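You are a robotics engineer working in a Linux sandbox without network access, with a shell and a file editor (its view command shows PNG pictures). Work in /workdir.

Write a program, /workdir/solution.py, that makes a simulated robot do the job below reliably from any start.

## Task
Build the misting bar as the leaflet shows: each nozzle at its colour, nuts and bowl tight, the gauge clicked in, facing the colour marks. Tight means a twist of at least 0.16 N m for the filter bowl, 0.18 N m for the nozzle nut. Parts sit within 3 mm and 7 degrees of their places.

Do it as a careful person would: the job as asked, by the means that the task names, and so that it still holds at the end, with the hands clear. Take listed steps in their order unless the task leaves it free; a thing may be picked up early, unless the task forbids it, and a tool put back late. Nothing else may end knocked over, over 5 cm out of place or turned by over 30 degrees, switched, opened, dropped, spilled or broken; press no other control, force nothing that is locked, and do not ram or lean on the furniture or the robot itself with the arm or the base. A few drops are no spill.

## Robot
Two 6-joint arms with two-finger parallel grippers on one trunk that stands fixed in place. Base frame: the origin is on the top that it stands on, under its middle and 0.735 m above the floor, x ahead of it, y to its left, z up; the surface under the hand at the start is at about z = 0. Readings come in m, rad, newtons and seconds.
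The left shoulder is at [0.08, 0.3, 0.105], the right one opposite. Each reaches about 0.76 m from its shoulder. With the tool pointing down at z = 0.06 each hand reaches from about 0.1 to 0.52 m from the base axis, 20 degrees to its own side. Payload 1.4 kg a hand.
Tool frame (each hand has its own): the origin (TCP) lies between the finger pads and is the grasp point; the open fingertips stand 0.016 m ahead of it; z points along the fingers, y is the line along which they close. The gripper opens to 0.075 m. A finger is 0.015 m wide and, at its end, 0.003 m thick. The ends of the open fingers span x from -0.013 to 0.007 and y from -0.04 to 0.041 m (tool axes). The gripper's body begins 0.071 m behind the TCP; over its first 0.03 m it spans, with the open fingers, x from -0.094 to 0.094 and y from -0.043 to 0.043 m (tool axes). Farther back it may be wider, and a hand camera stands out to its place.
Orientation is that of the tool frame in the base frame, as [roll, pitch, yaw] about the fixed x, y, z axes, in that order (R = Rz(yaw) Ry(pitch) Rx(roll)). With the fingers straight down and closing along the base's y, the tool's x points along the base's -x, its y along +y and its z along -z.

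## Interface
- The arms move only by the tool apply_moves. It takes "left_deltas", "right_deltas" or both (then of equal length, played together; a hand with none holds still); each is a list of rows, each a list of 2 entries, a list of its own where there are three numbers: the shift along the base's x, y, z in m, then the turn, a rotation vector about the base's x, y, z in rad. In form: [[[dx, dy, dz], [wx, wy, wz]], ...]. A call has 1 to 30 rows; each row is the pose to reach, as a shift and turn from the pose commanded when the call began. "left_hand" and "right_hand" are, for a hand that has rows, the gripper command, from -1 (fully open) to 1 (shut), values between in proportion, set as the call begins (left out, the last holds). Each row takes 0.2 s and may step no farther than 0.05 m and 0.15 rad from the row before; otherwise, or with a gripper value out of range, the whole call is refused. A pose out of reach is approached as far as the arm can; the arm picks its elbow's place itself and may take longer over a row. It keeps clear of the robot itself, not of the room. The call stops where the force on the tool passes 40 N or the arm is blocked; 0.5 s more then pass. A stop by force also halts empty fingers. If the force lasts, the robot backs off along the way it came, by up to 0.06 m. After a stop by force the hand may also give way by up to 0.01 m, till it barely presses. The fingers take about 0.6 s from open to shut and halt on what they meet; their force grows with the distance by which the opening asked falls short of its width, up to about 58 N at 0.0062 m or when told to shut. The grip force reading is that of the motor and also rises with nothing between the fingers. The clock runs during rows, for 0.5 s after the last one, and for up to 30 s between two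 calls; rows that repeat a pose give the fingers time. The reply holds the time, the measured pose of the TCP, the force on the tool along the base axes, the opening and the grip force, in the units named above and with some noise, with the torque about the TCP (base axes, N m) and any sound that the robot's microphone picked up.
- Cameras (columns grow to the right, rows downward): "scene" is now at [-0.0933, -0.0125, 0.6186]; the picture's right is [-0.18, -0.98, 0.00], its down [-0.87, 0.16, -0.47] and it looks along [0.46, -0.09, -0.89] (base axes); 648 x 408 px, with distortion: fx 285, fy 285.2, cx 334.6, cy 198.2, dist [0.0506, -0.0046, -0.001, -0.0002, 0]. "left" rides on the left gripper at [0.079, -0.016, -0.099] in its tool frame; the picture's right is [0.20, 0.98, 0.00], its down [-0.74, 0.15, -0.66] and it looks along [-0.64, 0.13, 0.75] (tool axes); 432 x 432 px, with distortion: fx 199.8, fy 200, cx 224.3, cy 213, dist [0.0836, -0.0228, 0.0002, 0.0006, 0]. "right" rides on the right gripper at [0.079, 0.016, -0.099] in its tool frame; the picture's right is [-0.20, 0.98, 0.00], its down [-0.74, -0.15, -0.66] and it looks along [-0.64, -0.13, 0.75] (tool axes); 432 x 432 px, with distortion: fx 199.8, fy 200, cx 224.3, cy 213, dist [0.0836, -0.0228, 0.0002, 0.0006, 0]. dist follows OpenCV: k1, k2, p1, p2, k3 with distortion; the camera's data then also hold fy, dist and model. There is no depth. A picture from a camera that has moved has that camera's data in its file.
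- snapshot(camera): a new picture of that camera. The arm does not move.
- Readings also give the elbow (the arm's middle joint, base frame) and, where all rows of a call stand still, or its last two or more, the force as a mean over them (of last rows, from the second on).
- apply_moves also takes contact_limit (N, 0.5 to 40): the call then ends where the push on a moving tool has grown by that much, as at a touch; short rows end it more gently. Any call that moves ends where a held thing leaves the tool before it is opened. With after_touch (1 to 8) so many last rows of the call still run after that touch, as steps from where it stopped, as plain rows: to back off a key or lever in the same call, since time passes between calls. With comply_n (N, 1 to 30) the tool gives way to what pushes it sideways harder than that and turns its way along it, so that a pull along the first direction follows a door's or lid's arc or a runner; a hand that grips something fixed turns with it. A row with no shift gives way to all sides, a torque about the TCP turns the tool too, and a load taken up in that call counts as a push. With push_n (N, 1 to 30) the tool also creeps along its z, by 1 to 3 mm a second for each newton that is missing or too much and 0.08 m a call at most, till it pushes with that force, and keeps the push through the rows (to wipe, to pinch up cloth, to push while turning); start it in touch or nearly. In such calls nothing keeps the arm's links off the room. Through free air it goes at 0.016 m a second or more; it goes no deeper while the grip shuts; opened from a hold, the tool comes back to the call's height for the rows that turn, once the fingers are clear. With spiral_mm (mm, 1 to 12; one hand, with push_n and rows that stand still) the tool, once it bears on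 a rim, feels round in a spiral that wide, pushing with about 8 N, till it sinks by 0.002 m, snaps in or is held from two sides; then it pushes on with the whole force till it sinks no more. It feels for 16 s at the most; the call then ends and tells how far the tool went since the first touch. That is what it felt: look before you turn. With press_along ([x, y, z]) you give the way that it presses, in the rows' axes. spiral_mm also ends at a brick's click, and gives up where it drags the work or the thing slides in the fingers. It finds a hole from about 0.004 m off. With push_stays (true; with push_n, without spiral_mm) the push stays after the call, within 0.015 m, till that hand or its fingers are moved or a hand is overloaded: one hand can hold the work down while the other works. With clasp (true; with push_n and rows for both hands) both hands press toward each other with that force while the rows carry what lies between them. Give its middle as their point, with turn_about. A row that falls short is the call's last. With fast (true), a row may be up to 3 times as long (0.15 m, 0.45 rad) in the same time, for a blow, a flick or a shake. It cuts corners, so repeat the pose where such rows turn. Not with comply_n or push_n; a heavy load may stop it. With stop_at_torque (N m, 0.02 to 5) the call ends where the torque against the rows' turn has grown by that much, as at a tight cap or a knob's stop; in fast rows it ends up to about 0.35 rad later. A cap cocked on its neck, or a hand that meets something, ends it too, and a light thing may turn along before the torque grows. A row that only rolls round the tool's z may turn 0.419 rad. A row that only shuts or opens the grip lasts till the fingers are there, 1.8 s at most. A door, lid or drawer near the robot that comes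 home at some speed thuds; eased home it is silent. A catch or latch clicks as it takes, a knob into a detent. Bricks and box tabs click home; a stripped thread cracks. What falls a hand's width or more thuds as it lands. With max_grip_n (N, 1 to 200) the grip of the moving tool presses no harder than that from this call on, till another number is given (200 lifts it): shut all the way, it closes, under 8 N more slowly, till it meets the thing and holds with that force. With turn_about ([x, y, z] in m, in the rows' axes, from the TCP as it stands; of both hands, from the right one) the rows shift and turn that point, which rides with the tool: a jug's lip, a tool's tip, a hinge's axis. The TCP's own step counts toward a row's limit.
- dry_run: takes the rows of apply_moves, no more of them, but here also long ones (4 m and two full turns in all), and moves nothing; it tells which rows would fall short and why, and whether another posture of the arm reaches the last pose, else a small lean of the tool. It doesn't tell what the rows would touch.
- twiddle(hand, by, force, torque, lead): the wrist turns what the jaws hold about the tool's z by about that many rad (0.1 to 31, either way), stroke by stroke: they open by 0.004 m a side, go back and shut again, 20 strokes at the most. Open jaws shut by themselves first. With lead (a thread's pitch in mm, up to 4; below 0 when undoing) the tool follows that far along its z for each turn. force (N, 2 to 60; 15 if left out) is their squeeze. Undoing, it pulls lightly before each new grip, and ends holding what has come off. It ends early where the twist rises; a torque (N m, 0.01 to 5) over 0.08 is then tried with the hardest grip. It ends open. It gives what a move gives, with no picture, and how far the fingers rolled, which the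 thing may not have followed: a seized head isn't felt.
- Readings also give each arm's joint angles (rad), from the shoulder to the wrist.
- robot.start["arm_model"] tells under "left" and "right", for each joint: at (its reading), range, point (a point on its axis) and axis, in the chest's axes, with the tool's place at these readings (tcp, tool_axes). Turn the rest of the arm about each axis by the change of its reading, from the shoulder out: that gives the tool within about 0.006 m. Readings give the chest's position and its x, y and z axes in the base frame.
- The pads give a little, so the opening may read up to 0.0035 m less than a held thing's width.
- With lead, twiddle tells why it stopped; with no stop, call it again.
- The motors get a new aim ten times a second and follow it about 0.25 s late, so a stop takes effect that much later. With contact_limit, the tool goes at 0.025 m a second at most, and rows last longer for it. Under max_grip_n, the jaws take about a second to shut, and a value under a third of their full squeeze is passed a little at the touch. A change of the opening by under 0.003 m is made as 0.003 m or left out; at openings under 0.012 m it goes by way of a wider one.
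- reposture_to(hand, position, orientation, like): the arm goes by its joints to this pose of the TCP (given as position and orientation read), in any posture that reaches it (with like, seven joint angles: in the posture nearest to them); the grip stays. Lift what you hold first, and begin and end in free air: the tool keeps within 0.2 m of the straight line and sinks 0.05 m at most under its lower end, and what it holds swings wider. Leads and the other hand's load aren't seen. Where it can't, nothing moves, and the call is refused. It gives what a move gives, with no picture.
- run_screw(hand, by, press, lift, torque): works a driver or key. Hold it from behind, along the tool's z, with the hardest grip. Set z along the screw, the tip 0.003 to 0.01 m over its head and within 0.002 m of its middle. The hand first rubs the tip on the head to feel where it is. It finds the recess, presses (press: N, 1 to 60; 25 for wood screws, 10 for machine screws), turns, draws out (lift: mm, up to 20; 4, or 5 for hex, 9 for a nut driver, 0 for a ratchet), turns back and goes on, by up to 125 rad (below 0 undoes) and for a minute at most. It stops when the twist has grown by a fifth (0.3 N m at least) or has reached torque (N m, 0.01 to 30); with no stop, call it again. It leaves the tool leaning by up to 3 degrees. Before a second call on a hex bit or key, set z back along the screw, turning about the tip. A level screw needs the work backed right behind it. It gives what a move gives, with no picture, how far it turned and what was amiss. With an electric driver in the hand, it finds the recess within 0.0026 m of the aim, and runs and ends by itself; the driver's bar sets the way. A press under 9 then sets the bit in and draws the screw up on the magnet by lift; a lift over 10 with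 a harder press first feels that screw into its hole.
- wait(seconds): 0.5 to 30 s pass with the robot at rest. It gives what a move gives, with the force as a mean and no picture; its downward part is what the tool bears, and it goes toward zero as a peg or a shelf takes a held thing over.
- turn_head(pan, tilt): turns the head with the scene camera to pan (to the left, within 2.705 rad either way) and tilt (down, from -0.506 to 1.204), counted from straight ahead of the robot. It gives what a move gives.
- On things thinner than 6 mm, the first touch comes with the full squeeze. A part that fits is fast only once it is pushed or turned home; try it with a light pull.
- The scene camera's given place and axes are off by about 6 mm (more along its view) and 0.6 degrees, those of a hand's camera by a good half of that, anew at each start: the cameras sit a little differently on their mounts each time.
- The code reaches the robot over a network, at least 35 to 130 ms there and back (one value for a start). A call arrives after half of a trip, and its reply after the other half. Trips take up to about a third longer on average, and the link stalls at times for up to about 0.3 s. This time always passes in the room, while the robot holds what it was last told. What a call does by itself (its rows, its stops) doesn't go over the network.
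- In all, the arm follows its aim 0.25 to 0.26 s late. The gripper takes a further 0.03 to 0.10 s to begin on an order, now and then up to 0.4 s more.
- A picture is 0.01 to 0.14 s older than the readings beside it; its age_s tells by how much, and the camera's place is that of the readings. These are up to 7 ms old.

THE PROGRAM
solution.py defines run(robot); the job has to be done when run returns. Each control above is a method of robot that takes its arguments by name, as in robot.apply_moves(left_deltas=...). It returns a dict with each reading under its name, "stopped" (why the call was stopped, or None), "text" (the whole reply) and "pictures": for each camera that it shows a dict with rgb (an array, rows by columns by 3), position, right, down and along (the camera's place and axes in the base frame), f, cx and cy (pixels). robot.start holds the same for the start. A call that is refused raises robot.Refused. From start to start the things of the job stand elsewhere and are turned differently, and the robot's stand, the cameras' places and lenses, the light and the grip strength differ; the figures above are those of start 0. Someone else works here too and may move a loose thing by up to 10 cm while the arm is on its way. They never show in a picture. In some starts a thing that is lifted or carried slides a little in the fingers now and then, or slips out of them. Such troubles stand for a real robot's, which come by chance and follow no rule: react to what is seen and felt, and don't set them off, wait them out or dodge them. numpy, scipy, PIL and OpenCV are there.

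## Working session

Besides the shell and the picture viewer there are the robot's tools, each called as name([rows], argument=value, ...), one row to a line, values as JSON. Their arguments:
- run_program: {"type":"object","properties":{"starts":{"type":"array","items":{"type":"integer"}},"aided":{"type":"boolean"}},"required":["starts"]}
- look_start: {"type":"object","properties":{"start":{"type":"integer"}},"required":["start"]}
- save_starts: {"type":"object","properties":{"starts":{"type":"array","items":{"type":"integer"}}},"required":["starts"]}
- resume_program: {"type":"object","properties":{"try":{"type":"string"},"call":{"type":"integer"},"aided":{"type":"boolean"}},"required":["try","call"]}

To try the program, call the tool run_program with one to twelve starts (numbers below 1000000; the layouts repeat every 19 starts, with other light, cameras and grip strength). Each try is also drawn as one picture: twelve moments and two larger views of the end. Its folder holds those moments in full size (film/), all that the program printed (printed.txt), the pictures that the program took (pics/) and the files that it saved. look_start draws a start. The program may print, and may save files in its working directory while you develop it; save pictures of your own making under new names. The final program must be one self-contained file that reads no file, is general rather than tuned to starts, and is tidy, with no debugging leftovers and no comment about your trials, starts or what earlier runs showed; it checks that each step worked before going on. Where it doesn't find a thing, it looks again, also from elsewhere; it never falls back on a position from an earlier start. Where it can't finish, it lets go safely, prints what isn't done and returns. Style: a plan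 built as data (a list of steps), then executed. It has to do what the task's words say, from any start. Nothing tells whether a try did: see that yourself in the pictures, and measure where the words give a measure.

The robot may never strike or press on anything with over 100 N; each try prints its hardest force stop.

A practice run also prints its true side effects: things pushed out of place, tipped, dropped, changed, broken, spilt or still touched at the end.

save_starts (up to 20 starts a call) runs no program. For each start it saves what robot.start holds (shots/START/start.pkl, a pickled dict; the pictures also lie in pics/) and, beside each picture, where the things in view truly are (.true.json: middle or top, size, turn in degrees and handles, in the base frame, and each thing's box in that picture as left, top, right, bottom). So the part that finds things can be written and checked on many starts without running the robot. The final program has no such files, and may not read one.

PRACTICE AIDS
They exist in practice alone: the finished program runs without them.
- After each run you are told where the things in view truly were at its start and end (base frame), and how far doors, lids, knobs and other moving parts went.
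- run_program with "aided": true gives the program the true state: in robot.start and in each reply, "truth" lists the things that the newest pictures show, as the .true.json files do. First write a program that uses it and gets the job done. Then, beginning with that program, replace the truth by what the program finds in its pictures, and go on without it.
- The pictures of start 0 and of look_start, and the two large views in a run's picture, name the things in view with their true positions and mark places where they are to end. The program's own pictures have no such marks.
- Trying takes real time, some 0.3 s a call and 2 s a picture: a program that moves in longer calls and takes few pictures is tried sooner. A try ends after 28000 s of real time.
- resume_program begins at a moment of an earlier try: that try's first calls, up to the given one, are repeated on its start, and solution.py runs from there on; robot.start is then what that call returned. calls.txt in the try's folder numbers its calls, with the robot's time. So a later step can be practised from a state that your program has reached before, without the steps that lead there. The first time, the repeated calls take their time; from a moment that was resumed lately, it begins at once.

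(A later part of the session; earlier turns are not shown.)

```bash
cd /workdir && cat src/m1_*.py src/m2_*.py
```

```text
import functools
import itertools
from dataclasses import dataclass

import cv2
import numpy as np
from scipy.sparse.csgraph import dijkstra
from scipy.spatial import ConvexHull
from scipy.spatial.transform import Rotation

# ---------------------------------------------------------------- geometry

X, Y, Z = np.eye(3)
MM = 1e-3
DEG = np.pi / 180
norm = np.linalg.norm


def unit(v):
    return v / np.maximum(norm(v, axis=-1, keepdims=True), 1e-12)


def rot(w):
    """Rotation matrix of a rotation vector (or of each in a stack)."""
    return Rotation.from_rotvec(w).as_matrix()


def rotvec(R):
    return Rotation.from_matrix(R).as_rotvec()


def about(axis, angle):
    return rot(np.multiply.outer(angle, axis))


def angle_between(a, b):
    return np.arctan2(norm(np.cross(a, b), axis=-1), (a * b).sum(-1))


def turn_onto(a, b):
    """The least rotation that takes direction a to direction b."""
    axis = np.cross(a, b)
    return about(unit(axis) if norm(axis) > 1e-9 else frame_on(a)[:, 0], angle_between(a, b))


def frame_on(axis):
    u = unit(np.cross(axis, X if abs(axis[0]) < 0.9 else Y))
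    return np.array([u, np.cross(axis, u), axis]).T


class Pose:
    """A rigid placement, or a stack of them."""

    def __init__(self, p=(0, 0, 0), R=None):
        self.p = np.array(p, float)
        self.R = np.eye(3) if R is None else R

    def __matmul__(self, other):
        return Pose(self.p + (self.R @ other.p[..., None])[..., 0], self.R @ other.R)

    def __call__(self, points):
        points = np.asarray(points)
        origin = self.p if points.ndim == 1 else self.p[..., None, :]
        return origin + points @ np.swapaxes(self.R, -1, -2)

    def __getitem__(self, i):
        return Pose(self.p[i], self.R[i])

    @property
    def inv(self):
        Rt = np.swapaxes(self.R, -1, -2)
        return Pose(-(Rt @ self.p[..., None])[..., 0], Rt)

    @property
    def axis(self):
        return self.R[..., 2]

    def shifted(self, d):
        p = self.p + d
        return Pose(p, np.broadcast_to(self.R, p.shape + (3,)).copy())

    def nudged(self, x):
        return Pose(self.p + x[:3], rot(x[3:]) @ self.R)

    def turned(self, R, centre):
        return Pose(centre + R @ (self.p - centre), R @ self.R)

    def minus(self, other):
        return np.concatenate([self.p - other.p, rotvec(self.R @ np.swapaxes(other.R, -1, -2))], -1)


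# ---------------------------------------------------------------- arm kinematics

SIDE = {"left": 1, "right": -1}
LIMITS = np.array([[-2.5, 2.5], [-1.536, 2.059], [0.45, 3.054], [-1.536, 1.536], [0.3, 2.84], [-2.059, 2.059]])
UPPER_ARM, FOREARM, WRIST = 0.264, np.array([0.245, 0, 0.06]), 0.074
FLANGE = np.array([[0, 0, 1.0], [0, 1, 0], [-1, 0, 0]])
TCP = np.array([0.044, 0, 0.1663])
DOWN = np.diag([-1.0, 1, -1])
SHOULDER = np.eye(6)[1]
HOMES = np.array([[swing, 0, 0.6, 1.0, np.pi / 2, 0] for swing in (0.1, -0.25, -0.6, 0.4)])


def shoulder(hand):
    return np.array([0.06, 0.3 * SIDE[hand], 0.105])


def chain(hand, q):
    """Tool pose at joint angles q, with the places of shoulder, elbow, forearm end and wrist."""
    s, q = SIDE[hand], np.moveaxis(q, -1, 0)
    R = about(Z, -s * q[0])
    links = [shoulder(hand) + R @ (0.02 * X)]
    for angle, link in ((q[1], UPPER_ARM * Z), (q[2] - np.pi / 2, FOREARM), (q[3], WRIST * X)):
        R = R @ about(Y, angle)
        links.append(links[-1] + R @ link)
    R = R @ about(Z, s * (q[4] - np.pi / 2)) @ about(X, -s * q[5]) @ FLANGE
    return Pose(links[-1] + R @ TCP, R), links


def forward(hand, q):
    return chain(hand, q)[0]


def inverse(hand, pose):
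    """Joint angles of a tool pose; NaN where the arm is too short."""
    s = SIDE[hand]
    w = pose.p - pose.R @ TCP - shoulder(hand)
    swing = np.arctan2(w[..., 1], w[..., 0])
    M = about(Z, -swing) @ pose.R @ FLANGE.T
    pitch = np.arctan2(-M[..., 2, 0], M[..., 0, 0])
    yaw = np.arcsin(np.clip(M[..., 1, 0], -1, 1))
    roll = np.arctan2(-M[..., 1, 2], M[..., 1, 1])
    u = np.hypot(w[..., 0], w[..., 1]) - 0.02 - WRIST * np.cos(pitch)
    v = w[..., 2] + WRIST * np.sin(pitch)
    fore = norm(FOREARM)
    with np.errstate(invalid="ignore"):
        bend = np.arccos((u * u + v * v - UPPER_ARM**2 - fore**2) / (2 * UPPER_ARM * fore))
    q2 = np.arctan2(u, v) - np.arctan2(fore * np.sin(bend), UPPER_ARM + fore * np.cos(bend))
    q3 = bend + np.arctan2(FOREARM[2], FOREARM[0])
    q4 = (pitch - q2 - q3 + 1.5 * np.pi) % (2 * np.pi) - np.pi
    return np.stack([-s * swing, q2, q3, q4, np.pi / 2 + s * yaw, -s * roll], -1)


def joint_room(q):
    """How far the joints stay from their nearest limit; negative when out of reach."""
    return np.nan_to_num(np.minimum(q - LIMITS[:, 0], LIMITS[:, 1] - q).min(-1), nan=-1.0)
from m1_geometry import *  # dev

# ---------------------------------------------------------------- solid models

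PALETTE = {
    "wood": (170, 141, 104), "table": (125, 146, 135), "rack": (140, 110, 80), "hole": (42, 31, 21),
    "plate": (112, 112, 112), "pipe": (175, 175, 177), "bore": (63, 63, 63), "black": (48, 48, 49),
    "pit": (16, 16, 16), "red": (175, 62, 58), "yellow": (195, 162, 44), "green": (62, 135, 76),
    "blue": (60, 102, 178), "orange": (210, 118, 58), "seal": (135, 60, 48), "white": (222, 222, 215),
    "gauze": (92, 88, 82), "mesh": (175, 175, 178), "band": (215, 210, 197), "glass": (142, 152, 156),
    "brass": (125, 85, 20), "finger": (62, 62, 60), "unknown": (128, 128, 128),
}
MATERIAL = {name: i for i, name in enumerate(PALETTE)}
COLOURS = np.array(list(PALETTE.values()), float)


def lathe(profile, at=(0, 0, 0), axis=Z):
    """Round pieces along an axis from rows (start, end, first diameter, last diameter, material), in mm."""
    return [("round", (np.array(at) + axis * a) * MM, axis, (b - a) * MM, d0 * MM / 2, d1 * MM / 2, material)
            for a, b, d0, d1, material in profile]


def hull(points, material):
    return [("hull", np.array(points) * MM, material)]


def box(x, y, z, material):
    return hull(list(itertools.product(x, y, z)), material)


class Model:
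    """A union of convex pieces that can be ray cast, outlined and measured against."""

    def __init__(self, pieces):
        self.pieces = pieces
        self.rounds = [p[1:6] for p in pieces if p[0] == "round"]
        hulls = [p for p in pieces if p[0] == "hull"]
        self.material = np.array([MATERIAL[p[-1]] for p in pieces if p[0] == "round"]
                                 + [MATERIAL[p[-1]] for p in hulls])
        self.frames = [frame_on(r[1]) for r in self.rounds]
        ring = about(Z, np.arange(16) * np.pi / 8)[:, :, 0]
        self.corners = [np.r_[c + r0 * ring @ F.T, c + a * h + r1 * ring @ F.T]
                        for (c, a, h, r0, r1), F in zip(self.rounds, self.frames)]
        self.planes, self.lines = [], []
        for _, points, _ in hulls:
            shape = ConvexHull(points)
            for i, neighbours in enumerate(shape.neighbors):
                for j in neighbours[neighbours > i]:
                    if shape.equations[i, :3] @ shape.equations[j, :3] < 0.999:
                        a, b = np.intersect1d(shape.simplices[i], shape.simplices[j])
                        self.lines.append((len(self.corners), points[a], points[b]))
            self.planes.append(np.unique(shape.equations.round(9), axis=0))
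            self.corners.append(points)
        self.mid = np.array([(P.min(0) + P.max(0)) / 2 for P in self.corners])
        self.span = 1.03 * np.array([norm(P - m, axis=1).max() for P, m in zip(self.corners, self.mid)])
        self.points = np.concatenate(self.corners)
        self.radius = norm(self.points, axis=1).max()
        self.centre = (self.points.min(0) + self.points.max(0)) / 2
        self.girth = norm(self.points - self.centre, axis=1).max()

    def pieces_at(self, pose):
        return [("round", pose(p[1]), pose.R @ p[2], *p[3:]) if p[0] == "round" else ("hull", pose(p[1]), p[2])
                for p in self.pieces]

    def _hit_round(self, k, origin, rays):
        c, a, h, r0, r1 = self.rounds[k]
        w, slope = origin - c, (r1 - r0) / h
        wz, dz = w @ a, rays @ a
        r = r0 + slope * wz
        A, B = 1 - dz * dz * (1 + slope * slope), rays @ w - wz * dz - r * slope * dz
        t = (-B - np.sqrt(B * B - A * (w @ w - wz * wz - r * r))) / A
        z = wz + t * dz
        t[~((z >= 0) & (z <= h))] = np.inf
        normal = unit(w + t[:, None] * rays - z[:, None] * a) - slope * a
        if not 0 <= wz <= h:
            z_cap, r_cap, sign = (0, r0, -1) if wz < 0 else (h, r1, 1)
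            t_cap = (z_cap - wz) / dz
            on_cap = ((w + t_cap[:, None] * rays - z_cap * a) ** 2).sum(1) < r_cap**2
            t[on_cap], normal[on_cap] = t_cap[on_cap], sign * a
        return t, normal

    def _hit_hull(self, k, origin, rays):
        planes = self.planes[k - len(self.rounds)]
        facing = rays @ planes[:, :3].T
        T = -(planes[:, :3] @ origin + planes[:, 3]) / facing
        entry = np.where(facing < 0, T, -np.inf)
        t = entry.max(1)
        t[t > np.where(facing > 0, T, np.inf).min(1)] = np.inf
        return t, planes[entry.argmax(1), :3]

    def cast(self, origin, rays):
        """Distance, piece and normal of what each ray meets first."""
        depth, piece, normal = np.full(len(rays), np.inf), np.full(len(rays), -1), np.zeros((len(rays), 3))
        for k, (v, span) in enumerate(zip(self.mid - origin, self.span)):
            i = np.flatnonzero(rays @ v > np.sqrt(v @ v - span**2)) if v @ v > span**2 else np.arange(len(rays))
            if len(i):
                with np.errstate(all="ignore"):
                    t, n = (self._hit_round if k < len(self.rounds) else self._hit_hull)(k, origin, rays[i])
                hit = (t > 0) & (t < depth[i])
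                depth[i[hit]], piece[i[hit]], normal[i[hit]] = t[hit], k, n[hit]
        return depth, piece, unit(normal)

    def edges(self, origin, gap):
        """Piece, place and tangent of samples on the creases and silhouettes seen from origin."""
        out, lines = [], list(self.lines)
        for k, ((c, a, h, r0, r1), F) in enumerate(zip(self.rounds, self.frames)):
            for z, r in ((0, r0), (h, r1))[int(h < 2e-4):]:
                count = int(2 * np.pi * r / (gap * norm(c - origin))) + 8
                t = np.linspace(0, 2 * np.pi, count, endpoint=False)[:, None]
                out.append((k, c + z * a + r * (np.cos(t) * F[:, 0] + np.sin(t) * F[:, 1]),
                            np.cos(t) * F[:, 1] - np.sin(t) * F[:, 0]))
            w = (origin - c) @ F
            cosine = (r0 + (r1 - r0) / h * w[2]) / max(np.hypot(w[0], w[1]), 1e-9)
            if abs(cosine) < 1 and h > MM:
                for t in np.arctan2(w[1], w[0]) + np.array([-1, 1]) * np.arccos(cosine):
                    u = np.cos(t) * F[:, 0] + np.sin(t) * F[:, 1]
                    lines.append((k, c + r0 * u, c + h * a + r1 * u))
        for k, a, b in lines:
            length = norm(b - a)
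            if length > MM:
                count = min(int(length / (gap * norm((a + b) / 2 - origin)) / (1 + length / 0.15)) + 1, 60)
                t = (np.arange(count)[:, None] + 0.5) / count
                out.append((k, a + t * (b - a), np.tile((b - a) / length, (count, 1))))
        return (np.concatenate([np.full(len(P), k) for k, P, _ in out]),
                np.concatenate([P for _, P, _ in out]), np.concatenate([T for _, _, T in out]))

    def distance(self, points):
        """Signed distance of points from the solid."""
        best = np.full(len(points), 1.0)
        for k, (mid, span) in enumerate(zip(self.mid, self.span)):
            i = np.flatnonzero(((points - mid) ** 2).sum(1) < (span + 0.07) ** 2)
            if k < len(self.rounds):
                c, a, h, r0, r1 = self.rounds[k]
                w = points[i] - c
                z = w @ a
                out = norm(w - z[:, None] * a, axis=1) - (r0 + (r1 - r0) * np.clip(z / h, 0, 1))
                over = abs(z - h / 2) - h / 2
                d = np.hypot(np.maximum(out, 0), np.maximum(over, 0)) + np.minimum(np.maximum(out, over), 0)
            else:
                planes = self.planes[k - len(self.rounds)]
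                d = (points[i] @ planes[:, :3].T + planes[:, 3]).max(1)
            best[i] = np.minimum(best[i], d)
        return best


@dataclass(eq=False)
class Body:
    model: Model
    pose: Pose
    footprint: tuple = None


# ---------------------------------------------------------------- pictures

def shaded(material, normal):
    return COLOURS[material] * (0.72 + 0.28 * normal[..., 2:])


def muted(colour):
    """Colour with its brightness played down, since shade changes that most."""
    return colour - 0.55 * colour.mean(-1, keepdims=True)


def edge_match(low, high, want_low, want_high):
    """Step from low to high along the expected step, and how much it resembles that step (0 to 0.8)."""
    light = np.clip((low + high).sum(-1, keepdims=True) / (want_low + want_high).sum(-1, keepdims=True), 0.55, 1.15)
    step, want = muted(high - low), light * muted(want_high - want_low)
    grey = want.mean(-1, keepdims=True)
    leeway = 0.6 * norm(want - grey, axis=-1, keepdims=True)
    want = want + np.clip(step.mean(-1, keepdims=True) - grey, -leeway, leeway)
    size = norm(want, axis=-1)
    rise = (step * want).sum(-1) / size
    off = muted(high + low - light * (want_low + want_high)) / 2
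    alike = np.exp(-(off**2).sum(-1) / (2 * (18 + 0.3 * size) ** 2))
    return rise, np.clip(rise / size, 0, 0.8) * np.clip(rise / (norm(step, axis=-1) + 3), 0, 1) ** 2 * alike


@dataclass
class Outline:
    """Visible edge samples of a body: its own coordinates, picture normals and the colours on both sides."""
    points: np.ndarray
    normals: np.ndarray
    low: np.ndarray
    high: np.ndarray
    piece: np.ndarray


class View:
    """One picture, white balanced, with its camera's pose and the robot's parts that show in it."""

    def __init__(self, picture, gains=1.0):
        self.image = picture["rgb"].astype(np.float32) * np.float32(gains)
        self.focal = np.array([picture["f"], picture.get("fy", picture["f"])])
        self.centre = np.array([picture["cx"], picture["cy"]])
        self.distortion = np.array(picture.get("dist", np.zeros(5)), float)
        axes = np.array([picture["right"], picture["down"], picture["along"]]).T
        self.pose = Pose(picture["position"], Rotation.from_matrix(axes).as_matrix())
        self.robot = []
        self.arm = self.links = self.number = None

    def carry(self, pose):
        """Moves the camera, and the hand that it rides on."""
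        self.robot[0].pose = pose @ self.pose.inv @ self.robot[0].pose
        self.pose = pose

    def _bend(self, n):
        k1, k2, p1, p2 = self.distortion[:4]
        x, y = n[..., 0], n[..., 1]
        r = np.minimum(x * x + y * y, 3.0)
        g = 1 + k1 * r + k2 * r * r
        return np.stack([x * g + 2 * p1 * x * y + p2 * (r + 2 * x * x),
                         y * g + p1 * (r + 2 * y * y) + 2 * p2 * x * y], -1)

    def pixel(self, points):
        local = (points - self.pose.p) @ self.pose.R
        return self._bend(local[..., :2] / np.maximum(local[..., 2:], 1e-4)) * self.focal + self.centre

    def ray(self, uv):
        seen = (np.asarray(uv, float) - self.centre) / self.focal
        n = seen.copy()
        for _ in range(4):
            n += seen - self._bend(n)
        return unit(np.concatenate([n, np.ones_like(n[..., :1])], -1) @ self.pose.R.T)

    def at_height(self, uv, z):
        ray = self.ray(uv)
        return self.pose.p + ray * ((z - self.pose.p[2]) / np.minimum(ray[..., 2:], -1e-3))

    def inside(self, uv, margin):
        return (uv > margin).all(-1) & (uv < np.array(self.image.shape[1::-1]) - 1 - margin).all(-1)

    def sample(self, uv):
        uv = uv.astype(np.float32)
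        return cv2.remap(self.image, uv[..., 0], uv[..., 1], cv2.INTER_LINEAR, borderMode=cv2.BORDER_REPLICATE)

    def cast(self, bodies, rays):
        """Distance, body, piece, material and normal of what each ray meets; the table lies under all."""
        depth = np.where(rays[:, 2] < -0.05, self.pose.p[2] / np.maximum(-rays[:, 2], 0.05), 9.0)
        material = np.where(depth < 1.2, MATERIAL["table"], MATERIAL["unknown"])
        who, piece, normal = np.full(len(rays), -1), np.full(len(rays), -1), np.tile(Z, (len(rays), 1))
        for j, body in enumerate(bodies):
            v, R = body.pose.p - self.pose.p, body.pose.R
            if v @ v > body.model.radius**2 and not (rays @ v > np.sqrt(v @ v - body.model.radius**2)).any():
                continue
            t, k, n = body.model.cast(-v @ R, rays @ R)
            hit = t < depth
            depth[hit], who[hit], piece[hit], normal[hit] = t[hit], j, k[hit], n[hit] @ R.T
            material[hit] = body.model.material[k[hit]]
        return depth, who, piece, material, normal

    def outline(self, body, world, gap=3.0):
        piece, points, tangents = body.model.edges(body.pose.inv(self.pose.p), gap / self.focal[0])
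        keep = self.inside(self.pixel(body.pose(points)), 5)
        piece, points, tangents = piece[keep], points[keep], tangents[keep]
        place = body.pose(points)
        uv = self.pixel(place)
        normals = unit(self.pixel(place + 1e-4 * tangents @ body.pose.R.T) - uv) @ [[0, 1], [-1, 0]]
        bodies = [body] + [b for b in world + self.robot if b is not body]
        rays = self.ray(np.concatenate([uv + e * normals for e in (-0.15, 0.15, -1.2, 1.2)]))
        depth, who, hit, material, N = (x.reshape(4, len(uv), *x.shape[1:]) for x in self.cast(bodies, rays))
        far = norm(place - self.pose.p, axis=1)
        slack = 0.004 + 0.01 * far
        own = ((who[:2] == 0) & (hit[:2] == piece) & (abs(depth[:2] - far) < slack)).any(0)
        sharp = (material[0] != material[1]) | ((N[0] * N[1]).sum(1) < 0.5)
        low, high = shaded(material[2], N[2]), shaded(material[3], N[3])
        foreign = (material == MATERIAL["unknown"]) | (material == MATERIAL["finger"]) & (who != 0)
        keep = (own & sharp & (depth[:2].min(0) > far - slack) & (material[:2] == material[2:]).all(0)
                & (norm(low - high, axis=1) > 22) & ~foreign.any(0))
        return Outline(points[keep], normals[keep], low[keep], high[keep], piece[keep])

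    def seek(self, body, outline, reach):
        """Where the picture shows each edge sample within reach pixels, and how surely."""
        if not len(outline.points):
            return np.zeros((0, 2)), np.zeros(0)
        uv, n = self.pixel(body.pose(outline.points)), outline.normals
        steps = np.arange(-reach - 2, reach + 2.01, 0.5)
        line, across = uv[:, None] + steps[:, None] * n[:, None], n[:, None] @ [[0, 1], [-1, 0]]
        profile = (self.sample(line) + self.sample(line + across) + self.sample(line - across)) / 3
        rise, score = edge_match(profile[:, :-4], profile[:, 4:], outline.low[:, None], outline.high[:, None])
        steps = steps[2:-2]
        peak = np.zeros(rise.shape, bool)
        peak[:, 2:-2] = (rise[:, 2:-2] >= rise[:, 1:-3]) & (rise[:, 2:-2] >= rise[:, 3:-1])
        score = score * peak * np.exp(-0.7 * (steps / reach) ** 2)
        row, i = np.arange(len(uv)), np.clip(score.argmax(1), 2, len(steps) - 3)
        before, top, after = rise[row, i - 2], rise[row, i], rise[row, i + 2]
        at = steps[i] + np.clip(0.5 * (after - before) / np.maximum(2 * top - before - after, 1e-3), -0.5, 0.5)
        return uv + at[:, None] * n, np.clip(score[row, i] / 0.3, 0, 1) * np.clip(top / 15, 0, 1)

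    def best_shift(self, body, world, reach):
        """The shift in pixels that lays the body's outline best on the picture, and the outline's middle."""
        o = self.outline(body, world)
        if len(o.points) < 10:
            return np.zeros(2), self.centre
        contrast = norm(muted(o.high - o.low), axis=1) * (0.3 + 0.7 * (np.arange(len(o.points)) * 0.618 % 1))
        i = np.argsort(-contrast)[:300]
        uv, n = self.pixel(body.pose(o.points[i])), o.normals[i]
        steps = np.arange(-reach, reach + 1, 2)
        shifts = np.stack(np.meshgrid(steps, steps), -1).reshape(-1, 1, 2)
        score = edge_match(self.sample(shifts + uv - 2 * n), self.sample(shifts + uv + 2 * n), o.low[i], o.high[i])[1]
        score = score.mean(1) * np.exp(-0.1 * (shifts[:, 0] ** 2).sum(1) / reach**2)
        return shifts[score.argmax(), 0], uv.mean(0)


# ---------------------------------------------------------------- fitting models to pictures

@dataclass
class Fit:
    """Share of the outline that the pictures bear out, its sample count and the pose's information matrix."""
    quality: float
    count: int
    information: np.ndarray


def stiffness(sigmas, R=np.eye(3)):
    """Information matrix of a pose with these standard deviations of shift and turn along the axes R."""
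    T = np.kron(np.eye(2), R)
    return T @ np.diag(np.array(sigmas, float) ** -2) @ T.T


def fit_body(body, views, world, prior, reaches=(4, 3, 2, 2), anchor=None, gap=2.0):
    """Moves the body until its outline lies on the edges in the views; prior ties it to the anchor pose."""
    anchor = anchor or body.pose
    for reach in reaches:
        outlines = [view.outline(body, world, gap) for view in views]
        found = [view.seek(body, o, reach) for view, o in zip(views, outlines)]
        sure = np.concatenate([w for _, w in found])
        for step in range(4):
            miss, J = [], []
            for view, o, (seen, _) in zip(views, outlines, found):
                place = body.pose(o.points)
                uv = view.pixel(place)
                slope = np.stack([((view.pixel(place + 1e-5 * e) - uv) * o.normals).sum(1) for e in (X, Y, Z)], 1)
                miss.append(((seen - uv) * o.normals).sum(1))
                J.append(np.c_[slope, np.cross(place - body.pose.p, slope)] / 1e-5)
            miss, J = np.concatenate(miss), np.concatenate(J)
            scale = max(reach / (3 + step), 0.5)
            weight = sure / (1 + (miss / scale) ** 2) ** 2 / (2 * scale) ** 2
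            information = J.T @ (J * weight[:, None])
            pull = J.T @ (weight * miss) + prior @ anchor.minus(body.pose)
            body.pose = body.pose.nudged(np.linalg.solve(information + prior, pull))
    return Fit((sure * (abs(miss) < 1)).sum() / max(len(miss), 1), len(miss), information)


def fit_camera(view, body, world, search=0, sigmas=(0.008,) * 3 + (0.05,) * 3):
    """Moves the view's camera until the body's outline lies on the picture."""
    if search:
        shift, middle = view.best_shift(body, world, search)
        view.carry(view.pose.turned(turn_onto(view.ray(middle + shift), view.ray(middle)), view.pose.p))
    lever = np.eye(6)
    lever[:3, 3:] = np.cross(np.eye(3), view.pose.p - body.pose.p).T
    copy = Body(body.model, body.pose)
    fit = fit_body(copy, [view], [b for b in world if b is not body], lever.T @ stiffness(sigmas) @ lever,
                   (12, 8, 6, 4, 3, 2) if search else (4, 3, 2), gap=3.0)
    view.carry(body.pose @ copy.pose.inv @ view.pose)
    back = np.linalg.inv(lever)
    return Fit(fit.quality, fit.count, back.T @ fit.information @ back)
```

```bash
cd /workdir && cat src/m3_*.py src/m4_*.py src/m6_*.py
```

```text
from m2_vision import *  # dev

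# ---------------------------------------------------------------- the kit and the robot as solids (mm)

MARKS = ("red", "yellow", "green", "blue")
PORT_Y = (0, -56, -112, -168)
PORT_TOP, GAUGE_Y, GAUGE_TOP, FILTER_Y = 79, 60.1, 74.5, 128.1
NOZZLE_RACK = [(-130.3, -387 + 50 * i, 21.6, 6.7) for i in range(4)]  # x, y, z and width of each hole's mouth
STRAINER_RACK = [(-130.3, 213.3 + 50 * i, 29.7, 12.3) for i in range(4)]
GAUGE_BLOCK = [(89.3, 258, 26.2, 9.3)]
TABLE_X, TABLE_Y = (-445, 355), (-655, 525)


def bar_model(marks=MARKS):
    """The bar. Its origin is on the table under the nozzle port next to the gauge; the marks lie toward -x."""
    pieces = box((-50.6, 39.2), (-201.7, 178), (9, 19.4), "plate")
    pieces += lathe([(-201.3, -184, 29.5, 29.5, "pipe"), (-184, 158.1, 25.1, 25.1, "pipe"),
                     (158.1, 164.2, 23.8, 23.8, "orange"), (164.2, 186, 17.5, 13.3, "orange")], (0, 0, 43), Y)
    for y, colour in zip(PORT_Y, marks):
        pieces += box((-47.3, -23.4), (y - 21, y + 21), (19.4, 19.5), colour)
        pieces += lathe([(29.2, 60.8, 30.3, 30, "pipe"), (60.8, PORT_TOP, 18.9, 18.9, "pipe"),
                         (PORT_TOP, PORT_TOP + 0.05, 12.1, 12.1, "bore")], (0, y, 0))
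    pieces += lathe([(45, 59.3, 21.9, 21.9, "pipe"), (59.3, GAUGE_TOP, 17.7, 17.7, "blue"),
                     (GAUGE_TOP, GAUGE_TOP + 0.05, 8.4, 8.4, "pit")], (0, GAUGE_Y, 0))
    pieces += lathe([(21.3, 65.7, 44.1, 49, "black"), (65.7, 67, 44.7, 46.2, "seal"),
                     (67, PORT_TOP, 34.6, 34.6, "black"), (PORT_TOP, PORT_TOP + 0.05, 24.5, 24.5, "pit")],
                    (0, FILTER_Y, 0))
    for y in (88, -28, -140):
        pieces += box((-16.5, 16.5), (y - 4.4, y + 4.4), (19.4, 48), "black")
    return Model(pieces)


def board_model():
    """The work board with its racks and the gauge's block, in the frame of a bar that lies in its middle."""
    pieces = box((-185.3, 142.6), (-441.2, 417.2), (0, 9), "wood")
    for holes in (NOZZLE_RACK, STRAINER_RACK, GAUGE_BLOCK):
        (x, first, top, _), last = holes[0], holes[-1][1]
        pieces += box((x - 12, x + 12), (first - 16, last + 16), (9, top), "rack")
        for _, y, _, bore in holes:
            pieces += lathe([(top, top + 0.05, bore, bore, "hole")], (x, y, 0))
    return Model(pieces)


def surroundings_model():
    """The leaflet on its stand and the end of the table where other things are kept, in the board's frame."""
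    outline = ((160, 0), (160, 14), (250, 272), (362, 272), (362, 0))
    return Model(hull([(x, y, z) for y in (-227, 203) for x, z in outline], "unknown")
                 + box((-200, 130), (TABLE_Y[0], -480), (0, 60), "unknown"))


def backdrop_model():
    """The walls at two edges of the table and the floor beyond the other two, in the board's frame."""
    (near, far), (right, left), wide = TABLE_X, TABLE_Y, (-2000, 2000)
    return Model(box((far, 2000), wide, (-9, 900), "unknown") + box(wide, (left, 2000), (-9, 900), "unknown")
                 + box((-2000, near), wide, (-9, 1), "unknown") + box(wide, (-2000, right), (-9, 1), "unknown"))


def stand_model():
    """The robot's column and the feet of its arms."""
    pieces = lathe([(0, 30, 125, 125, "unknown"), (30, 500, 70, 70, "unknown")], (-15, 0, 0))
    for y in (-300, 300):
        pieces += box((18, 102), (y - 106, y + 106), (0, 12), "unknown")
        pieces += lathe([(0, 150, 84, 84, "unknown")], (60, y, 0))
    return Model(pieces)


FINGER_SECTIONS = [[(x, y, 16) for x in (-4.4, 6.4) for y in (0, 2.6)],
                   [(x, y, -10.7) for x in (-31, 6.7) for y in (0.3, 7.2)],
                   [(x, y, -36) for x in (-56, 6.8) for y in (3, 17.5)],
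                   [(x, y, -68) for x in (-88, 10) for y in (3, 32)]]


def hand_model(width):
    """The gripper at this opening. Only the ends of the fingers are true enough to be fitted to pictures."""
    pieces = box((-96, 6), (-62, 62), (-150, -64), "unknown")
    for side in (-1, 1):
        for near, far, material in zip(FINGER_SECTIONS, FINGER_SECTIONS[1:], ("finger", "finger", "unknown")):
            pieces += hull([(x, side * (width / MM / 2 + y), z) for x, y, z in near + far], material)
    return Model(pieces)


def limb_model(hand, q, with_hand):
    """An arm as rough rods."""
    tool, links = chain(hand, q)
    ends = links + [tool([-0.044, 0, -0.09])]
    rods = [(a, b, 105) for a, b in zip(ends, ends[1:])][:4 if with_hand else 2]
    if with_hand:
        rods += [(tool([-0.04, 0, -0.11]), tool([-0.03, 0, -0.03]), 170),
                 (tool([-0.02, 0, -0.04]), tool([-0.005, 0, 0.0]), 120),
                 (tool([0, 0, -0.12]), tool([0.085, 0, -0.1]), 65)]
    return Model([piece for a, b, d in rods
                  for piece in lathe([(-25, norm(b - a) / MM + 25, d, d, "unknown")], a / MM, unit(b - a))])


@dataclass(eq=False)
class Kind:
    """A kind of part. Its frame stands on the middle of its foot, with z up as it goes on the bar.

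    shade: the materials by which it is spotted. rests: the ways it can lie, as tips about y in degrees.
    holds: (width, level, how far the fingertips may pass that level), for fingers that close along its y.
    parkings: (tip, by how much it may lean when let go) for putting it down. squeeze: the grip force for it.
    sockets: the holes on the board that it can stand in. stem: length and width of what goes into them.
    turning: width, level of the fingertips and grip force for screwing it down."""
    name: str
    model: Model
    shade: tuple
    rests: tuple
    holds: tuple
    parkings: tuple
    squeeze: float
    sockets: tuple = ()
    stem: tuple = (0, 0)
    turning: tuple = None
    round: bool = True


def nozzle_kind(colour):
    shape = [(0, 3.7, 4.8, 4.8), (3.7, 6.7, 17.8, 17.8), (6.7, 25.2, 11.7, 11.7), (25.2, 30.8, 11.7, 7)]
    return Kind(colour + " nozzle", Model(lathe([row + (colour,) for row in shape])), (colour,), (0, 30, 99),
                ((11.7, 18, (7, 4)),), ((99, 20),), 20, tuple(NOZZLE_RACK + STRAINER_RACK), (3.7, 4.8))


PALE, DARK = ("white", "mesh"), ("black",)
NOZZLES = {colour: nozzle_kind(colour) for colour in MARKS}
STRAINER = Kind("strainer", Model(lathe([(0, 1.5, 7.5, 10.3, "gauze"), (1.5, 16.5, 10.3, 10.3, "gauze"),
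                                         (16.5, 20.7, 17.8, 17.8, "white"), (20.7, 20.75, 6.5, 6.5, "bore")])),
                PALE, (0, 39, 76, 180), ((17.8, 18.6, (5.5, 3.5, 1.8)),), ((76, 20),), 15,
                tuple(STRAINER_RACK), (16.5, 10.3))
NUT = Kind("nut", Model(lathe([(0.45, 0.5, 20, 20, "pit"), (0.5, 17.2, 29, 29, "black"),
                               (17.2, 20.3, 29, 26.6, "black"), (20.3, 20.35, 12.8, 12.8, "pit")])),
           DARK, (0, 28, 90, 180), ((28.5, 11, (7, 4)),), ((0, 25), (90, 10)), 20, turning=(28.5, 5, 25))
SCREEN = Kind("screen", Model(lathe([(0, 0.5, 22.4, 22.4, "mesh"), (0.5, 5, 22.9, 22.9, "band"),
                                     (5, 24.2, 22.4, 22.4, "mesh"), (24.2, 28.8, 22.9, 22.9, "band"),
                                     (28.8, 48, 22.4, 22.4, "mesh"), (48, 52.5, 22.9, 22.9, "band"),
                                     (52.5, 53, 22.4, 22.4, "mesh")])),
              PALE, (0, 90), ((22.6, 42, (12, 6)),), ((0, 10), (90, 20)), 15)
BOWL = Kind("bowl", Model(lathe([(-0.05, 0, 36.8, 36.8, "pit"), (0, 16, 48.5, 48.5, "black"),
                                 (16, 57, 42.5, 42.5, "glass")])),
            DARK, (0, 93, 180), ((48.5, 9, (6,)), (42, 34, (12,))), ((0, 20), (93, 20)), 20, turning=(42, 32, 20))
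GAUGE = Kind("gauge", Model(lathe([(0, 12, 7.7, 7.7, "brass"), (12, 24, 13.6, 13.6, "brass")])
                            + lathe([(-10.35, -10.3, 38, 38, "white"), (-10.3, 10.3, 42, 42, "black")], (0, 0, 44), X)),
             DARK, (0, -90, 90), ((42, 44, (10, 6)),), ((-90, 20),), 30, tuple(GAUGE_BLOCK + STRAINER_RACK), (12, 7.7),
             round=False)
from m3_models import *  # dev

# ---------------------------------------------------------------- calibration of an arm

def gravity_load(hand, q):
    """Rough torque of the arm's own weight on each joint."""
    tool, links = chain(hand, q)
    outward = unit(links[0] - shoulder(hand))
    reach = np.stack([(p * outward).sum(-1) for p in links + [links[3] + 0.06 * tool.axis]], -1)
    load = np.zeros(q.shape)
    for j in range(3):
        load[..., j + 1] = (reach[..., j + 1:] - reach[..., j:j + 1]) @ np.array([12.0, 7.1, 6.2, 5.9])[j:]
    return load


class Rig:
    """What lies between an arm's joint readings and the truth, learnt from its own pictures."""

    ZERO, BASE, MOUNT, FINGERS, FLEX = slice(0, 6), slice(6, 9), slice(9, 15), slice(15, 18), slice(18, 24)
    USUAL = np.r_[np.zeros(18), np.array([0, 0.06, 0.16, 0.26, 0, 0]) * DEG]
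    SIGMA = np.r_[0.02, 0.02, 0.02, 0.05, 0.05, 0.05, [0.015] * 3, [0.0035] * 3, [0.005] * 3, [0.001] * 3,
                  np.array([1e-3, 0.03, 0.1, 0.12, 1e-3, 1e-3]) * DEG]
    BLUR = np.diag(np.r_[[0.3 * MM] * 3, [0.08 * DEG] * 3] ** 2)

    def __init__(self, hand, mount):
        self.hand, self.mount = hand, mount
        self.x = self.USUAL.copy()

    def _flange(self, q, x):
        return forward(self.hand, q + x[self.ZERO] + x[self.FLEX] * gravity_load(self.hand, q)).shifted(x[self.BASE])

    def camera(self, q, x=None):
        x = self.x if x is None else x
        return self._flange(q, x) @ self.mount.nudged(x[self.MOUNT])

    def tool(self, q):
        return self._flange(q, self.x) @ Pose(self.x[self.FINGERS])

    def joints(self, pose):
        """The joint readings at which the tool truly has this pose."""
        x = self.x
        q = inverse(self.hand, (pose @ Pose(-x[self.FINGERS])).shifted(-x[self.BASE])) - x[self.ZERO]
        return q - x[self.FLEX] * gravity_load(self.hand, np.nan_to_num(q))

    def slopes(self, q, point):
        """How a point in the tool's frame moves with each joint."""
        places = self.tool(q + 1e-5 * np.vstack([np.zeros(6), np.eye(6)]))(point)
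        return (places[1:] - places[0]).T / 1e-5

    def swung(self, q, point, height):
        """The joint angles after the shoulder alone has taken a point of the tool to this height."""
        for _ in range(3):
            q = q + SHOULDER * (height - self.tool(q)(point)[2]) / self.slopes(q, point)[2, 1]
        return q

    def solve(self, sightings, fingers):
        """sightings: (joints, camera pose, information); fingers: (tool origin in the camera's axes, information).
        Returns by how many standard deviations each sighting is missed."""
        def root(information, blur):
            return np.linalg.cholesky(np.linalg.inv(np.linalg.inv(information + 1e2 * np.eye(len(blur))) + blur)).T

        q = np.array([s[0] for s in sightings])
        roots = [root(s[2], self.BLUR) for s in sightings] + [root(f[1], np.eye(3) * MM**2) for f in fingers]
        seen = Pose([s[1].p for s in sightings], np.array([s[1].R for s in sightings]))

        def misses(x):
            tool = self.mount.nudged(x[self.MOUNT]).inv(x[self.FINGERS])
            return [r @ d for r, d in zip(roots, [*self.camera(q, x).minus(seen), *(tool - f[0] for f in fingers)])]

        for step in range(6):
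            now = misses(self.x)
            weight = np.concatenate([np.full(len(m), 1 / (1 + m @ m / 16) if step else 1.0) for m in now])
            miss = np.concatenate(now)
            J = np.stack([np.concatenate(misses(self.x + 1e-6 * e)) - miss for e in np.eye(len(self.x))], 1) / 1e-6
            information = J.T @ (J * weight[:, None]) + np.diag(self.SIGMA**-2)
            self.x = self.x - np.linalg.solve(information, J.T @ (weight * miss) + (self.x - self.USUAL) / self.SIGMA**2)
        return np.array([norm(m) for m in misses(self.x)[:len(sightings)]])
from m5_find import *  # dev

# ---------------------------------------------------------------- driving a soft arm

class Setback(Exception):
    """Something did not go as planned; the step is tried again from what the cameras show."""

    def __init__(self, what, place=None, bar_moved=False):
        super().__init__(what)
        self.place, self.bar_moved = place, bar_moved


def subdivided(hand, path, shift, turn):
    """The joint path with points put in so that the tool steps no farther than this."""
    while True:
        tools = forward(hand, path)
        steps = np.maximum(norm(np.diff(tools.p, axis=0), axis=1) / shift,
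                           norm(rotvec(tools.R[1:] @ np.swapaxes(tools.R[:-1], 1, 2)), axis=1) / turn)
        steps = np.maximum(steps, abs(np.diff(path, axis=0)).max(1) / (1.5 * turn))
        if steps.max() <= 1:
            return path
        path = np.concatenate([path[:1]] + [np.linspace(a, b, int(n) + 2)[1:] for a, b, n in zip(path, path[1:], steps)])


def paced(hand, path, pace):
    """Points along a joint path, one for each row, that start briskly and ease to a stop."""
    path = subdivided(hand, path, 0.01, 0.03)
    tools = forward(hand, path)
    steps = np.maximum(norm(np.diff(tools.p, axis=0), axis=1) / 0.045,
                       norm(rotvec(tools.R[1:] @ np.swapaxes(tools.R[:-1], 1, 2)), axis=1) / 0.135)
    along = np.r_[0, np.cumsum(np.maximum(steps, abs(np.diff(path, axis=0)).max(1) / 0.2) + 1e-9)]
    left, step = [0.0], 0.06
    while left[-1] < along[-1]:
        left.append(left[-1] + min(step, pace, 0.6 * (along[-1] - left[-1]) + 0.3))
        step *= 2.2
    marks = along[-1] * (1 - np.array(left[::-1]) / left[-1])
    return np.stack([np.interp(marks, along, joint) for joint in path.T], 1)


class Arm:
    """One arm: its readings, its last command, and moves that allow for the friction and play of its joints."""

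    PLAY = np.array([0.17, 0.08, 0.02, 0.03, 0.12, 0.09]) * DEG
    LAG = np.array([0.007, 0.018, 0.017, 0.015, 0.015, 0.015])
    SCATTER = np.array([0.002, 0.002, 0.002, 0.0012, 0.0012, 0.0012])
    STIFFNESS = np.array([80.0, 80, 80, 10, 10, 10])
    DITHER = np.r_[np.repeat(np.linspace(1.5, 0.6, 6) * (-1.0) ** np.arange(6), 2), 0]
    OPEN = 0.075

    def __init__(self, robot, hand):
        self.robot, self.hand, self.clicked = robot, hand, False
        self.note(robot.start)
        self.aim, self.aim_known, self.play = self.q, False, np.zeros(6)
        self.rig = Rig(hand, self.reading.inv @ View(robot.start["pictures"][hand]).pose)
        self.sightings, self.finger_sightings = {}, {}
        self.part = self.in_hand = self.as_gripped = self.holding = None

    def note(self, reply):
        def read(name):
            return np.array(reply[f"{self.hand}_{name}"])

        self.reading = Pose(read("position"), Rotation.from_euler("xyz", read("orientation")).as_matrix())
        joints, solved = np.delete(read("joint angles"), 2), inverse(self.hand, self.reading)
        self.q = solved if abs(solved - joints).max() < 0.006 else joints
        self.width, self.force, self.moment = float(read("width")), read("wrist_force"), read("moment")
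        self.text = reply.get("text", "")
        self.clicked |= "click" in self.text.lower()
        return reply

    @property
    def links(self):
        return self.q - self.play

    @property
    def tool(self):
        return self.rig.tool(self.links)

    def anchor(self, q=None):
        """Gives the arm an absolute command, so that later rows start from a known pose. Needs free air."""
        q = np.clip(self.q if q is None else q, LIMITS[:, 0] + 0.01, LIMITS[:, 1] - 0.01)
        pose = forward(self.hand, q)
        try:
            self.note(self.robot.reposture_to(hand=self.hand, position=pose.p.tolist(), like=np.insert(q, 2, 0).tolist(),
                                              orientation=Rotation.from_matrix(pose.R).as_euler("xyz").tolist()))
            self.aim, self.aim_known = q, True
        except self.robot.Refused as refusal:
            print(f"the {self.hand} arm keeps its last command: {refusal}")

    def _take_up_play(self, before, aims):
        q, play, travel = before, self.play, 0
        for aim in aims:
            step = np.clip(q, aim - self.LAG, aim + self.LAG) - q
            q, play, travel = q + step, np.clip(play + step, -self.PLAY, self.PLAY), travel + abs(step)
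        self.play = np.where(travel > 0.01, play, np.clip(self.play + self.q - before, -self.PLAY, self.PLAY))

    def send(self, aims, width=None, **options):
        """Commands these joint angles, one row each. Returns why the arm stopped early, or None."""
        aims = np.clip(aims, LIMITS[:, 0] - 0.02, LIMITS[:, 1] + 0.02)
        aims = subdivided(self.hand, np.vstack([self.aim, aims]), 0.049, 0.148)[1:]
        if width is not None:
            options[f"{self.hand}_hand"] = float(np.clip(1 - 2 * width / self.OPEN, -1, 1))
        for rows in np.array_split(aims, (len(aims) + 29) // 30):
            before, origin, poses = self.q, forward(self.hand, self.aim), forward(self.hand, rows)
            deltas = poses.minus(origin).reshape(-1, 2, 3).tolist()
            reply = self.note(self.robot.apply_moves(**{f"{self.hand}_deltas": deltas}, **options))
            self.aim = rows[-1]
            self._take_up_play(before, rows)
            record(self)  # dev
            if reply["stopped"] or "out of reach" in self.text:
                self.aim, self.aim_known = self.q, False
                return reply["stopped"] or "out of reach"
        return None

    def follow(self, path, pace=1.0, push=None, **options):
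        """Takes the links through these joint angles, leading each joint by what its friction holds back.

        push: a force to exert meanwhile, and the point of the tool where it acts."""
        path = paced(self.hand, np.vstack([self.links, path]), pace)
        lean = np.clip((self.aim - self.q) / self.LAG, -1, 1)
        slack, aims = self.aim - self.links - (self.LAG + self.PLAY) * lean, []
        for before, q in zip(path, path[1:]):
            lean = np.clip(lean + (q - before) / 0.003, -1, 1)
            slack = slack * np.clip(1 - abs(q - before) / 0.01, 0, 1)
            aims.append(q + (self.LAG + self.PLAY) * lean + slack + (self.strain(q, *push) if push else 0))
        return self.send(np.array(aims), **options)

    def strain(self, q, force, point):
        """How far the command must lie beyond the joints for a point of the tool to exert this force."""
        return force @ self.rig.slopes(q, point) / self.STIFFNESS

    def line(self, start, goal):
        """Joint angles along the straight way between two tool poses, as far as it is in reach."""
        change = goal.minus(start)
        share = np.linspace(0, 1, int(max(norm(change[:3]) / 0.006, norm(change[3:]) / 0.05)) + 2)[:, None]
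        path = self.rig.joints(Pose(start.p + share * change[:3], rot(share * change[3:]) @ start.R))
        return path[np.cumprod(joint_room(path) > -0.01) > 0]

    def rest(self):
        """Takes the strain off the joints."""
        return self.send(self.q[None])

    def grip(self, width, rows=3, **options):
        return self.send(np.tile(self.q, (rows, 1)), width=width, **options)

    def swing(self, point, height, step=0.004, ease=True):
        """Takes a point of the tool to a height with the shoulder alone, which leaves the other joints undisturbed."""
        change = (self.rig.swung(self.links, point, height) - self.links)[1]
        way = np.sign(change)
        begin = self.q[1] + way * max(way * (self.aim - self.q)[1], 0.75 * self.LAG[1])
        share = np.linspace(0, 1, int(abs(height - self.tool(point)[2]) / step) + 3)[1:]
        aims = np.tile(self.q if ease else self.aim, (len(share), 1))
        aims[:, 1] = begin + change * (1 - (1 - share) ** 1.6)
        return self.send(aims)

    @property
    def bearing(self):
        """Roughly the force with which the shoulder presses down, beyond its friction."""
        return ((self.aim - self.q - self.LAG) * self.STIFFNESS)[1] / norm((self.reading.p - shoulder(self.hand))[:2])

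    def sink(self, point, height, force=2.0, tolerance=0.0007):
        """Swings a point of the tool down to a height or until it bears on something. Returns what is left."""
        for stage in range(12):
            above = self.tool(point)[2] - height
            if above < tolerance or stage and self.bearing > force:
                break
            self.swing(point, height + max(above - 0.007, 0), 0.0025, ease=not stage)
        return self.tool(point)[2] - height

    def miss(self, point, target):
        """How far beside the target a swing would take a point of the tool."""
        return (target - self.rig.tool(self.rig.swung(self.links, point, target[2]))(point))[:2]

    def trim(self, point, target, tolerance, tries=3):
        """Shakes a joint or two into the place from which a swing takes a point of the tool to the target."""
        trail = []  # dev
        for _ in range(tries):
            miss = self.miss(point, target)
            trail.append(mm(miss))  # dev
            if norm(miss) < tolerance:
                break
            J = self.rig.slopes(self.rig.swung(self.links, point, target[2]), point)
            J = J[:2] - np.outer(J[:2, 1] / J[2, 1], J[2])
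            choices = []
            for joints in map(list, itertools.chain(*(itertools.combinations((0, 2, 3, 4, 5), n) for n in (1, 2)))):
                A = J[:, joints]
                change = np.linalg.solve(A.T @ A + 4e-5 * np.eye(len(joints)), A.T @ miss)
                scatter = ((A * self.SCATTER[joints]) ** 2).sum()
                choices.append((norm(miss - A @ change) ** 2 + scatter + 1e-4 * change @ change, joints, change))
            _, joints, change = min(choices, key=lambda c: c[0])
            trail.append(joints)  # dev
            aims = np.tile(self.q, (len(self.DITHER), 1))
            aims[:, joints] = self.links[joints] + change + np.outer(self.DITHER, np.copysign(self.LAG[joints], change))
            self.send(aims)
            self.play[joints] = 0
        log("   trim", *trail, mm(self.miss(point, target)))  # dev
```

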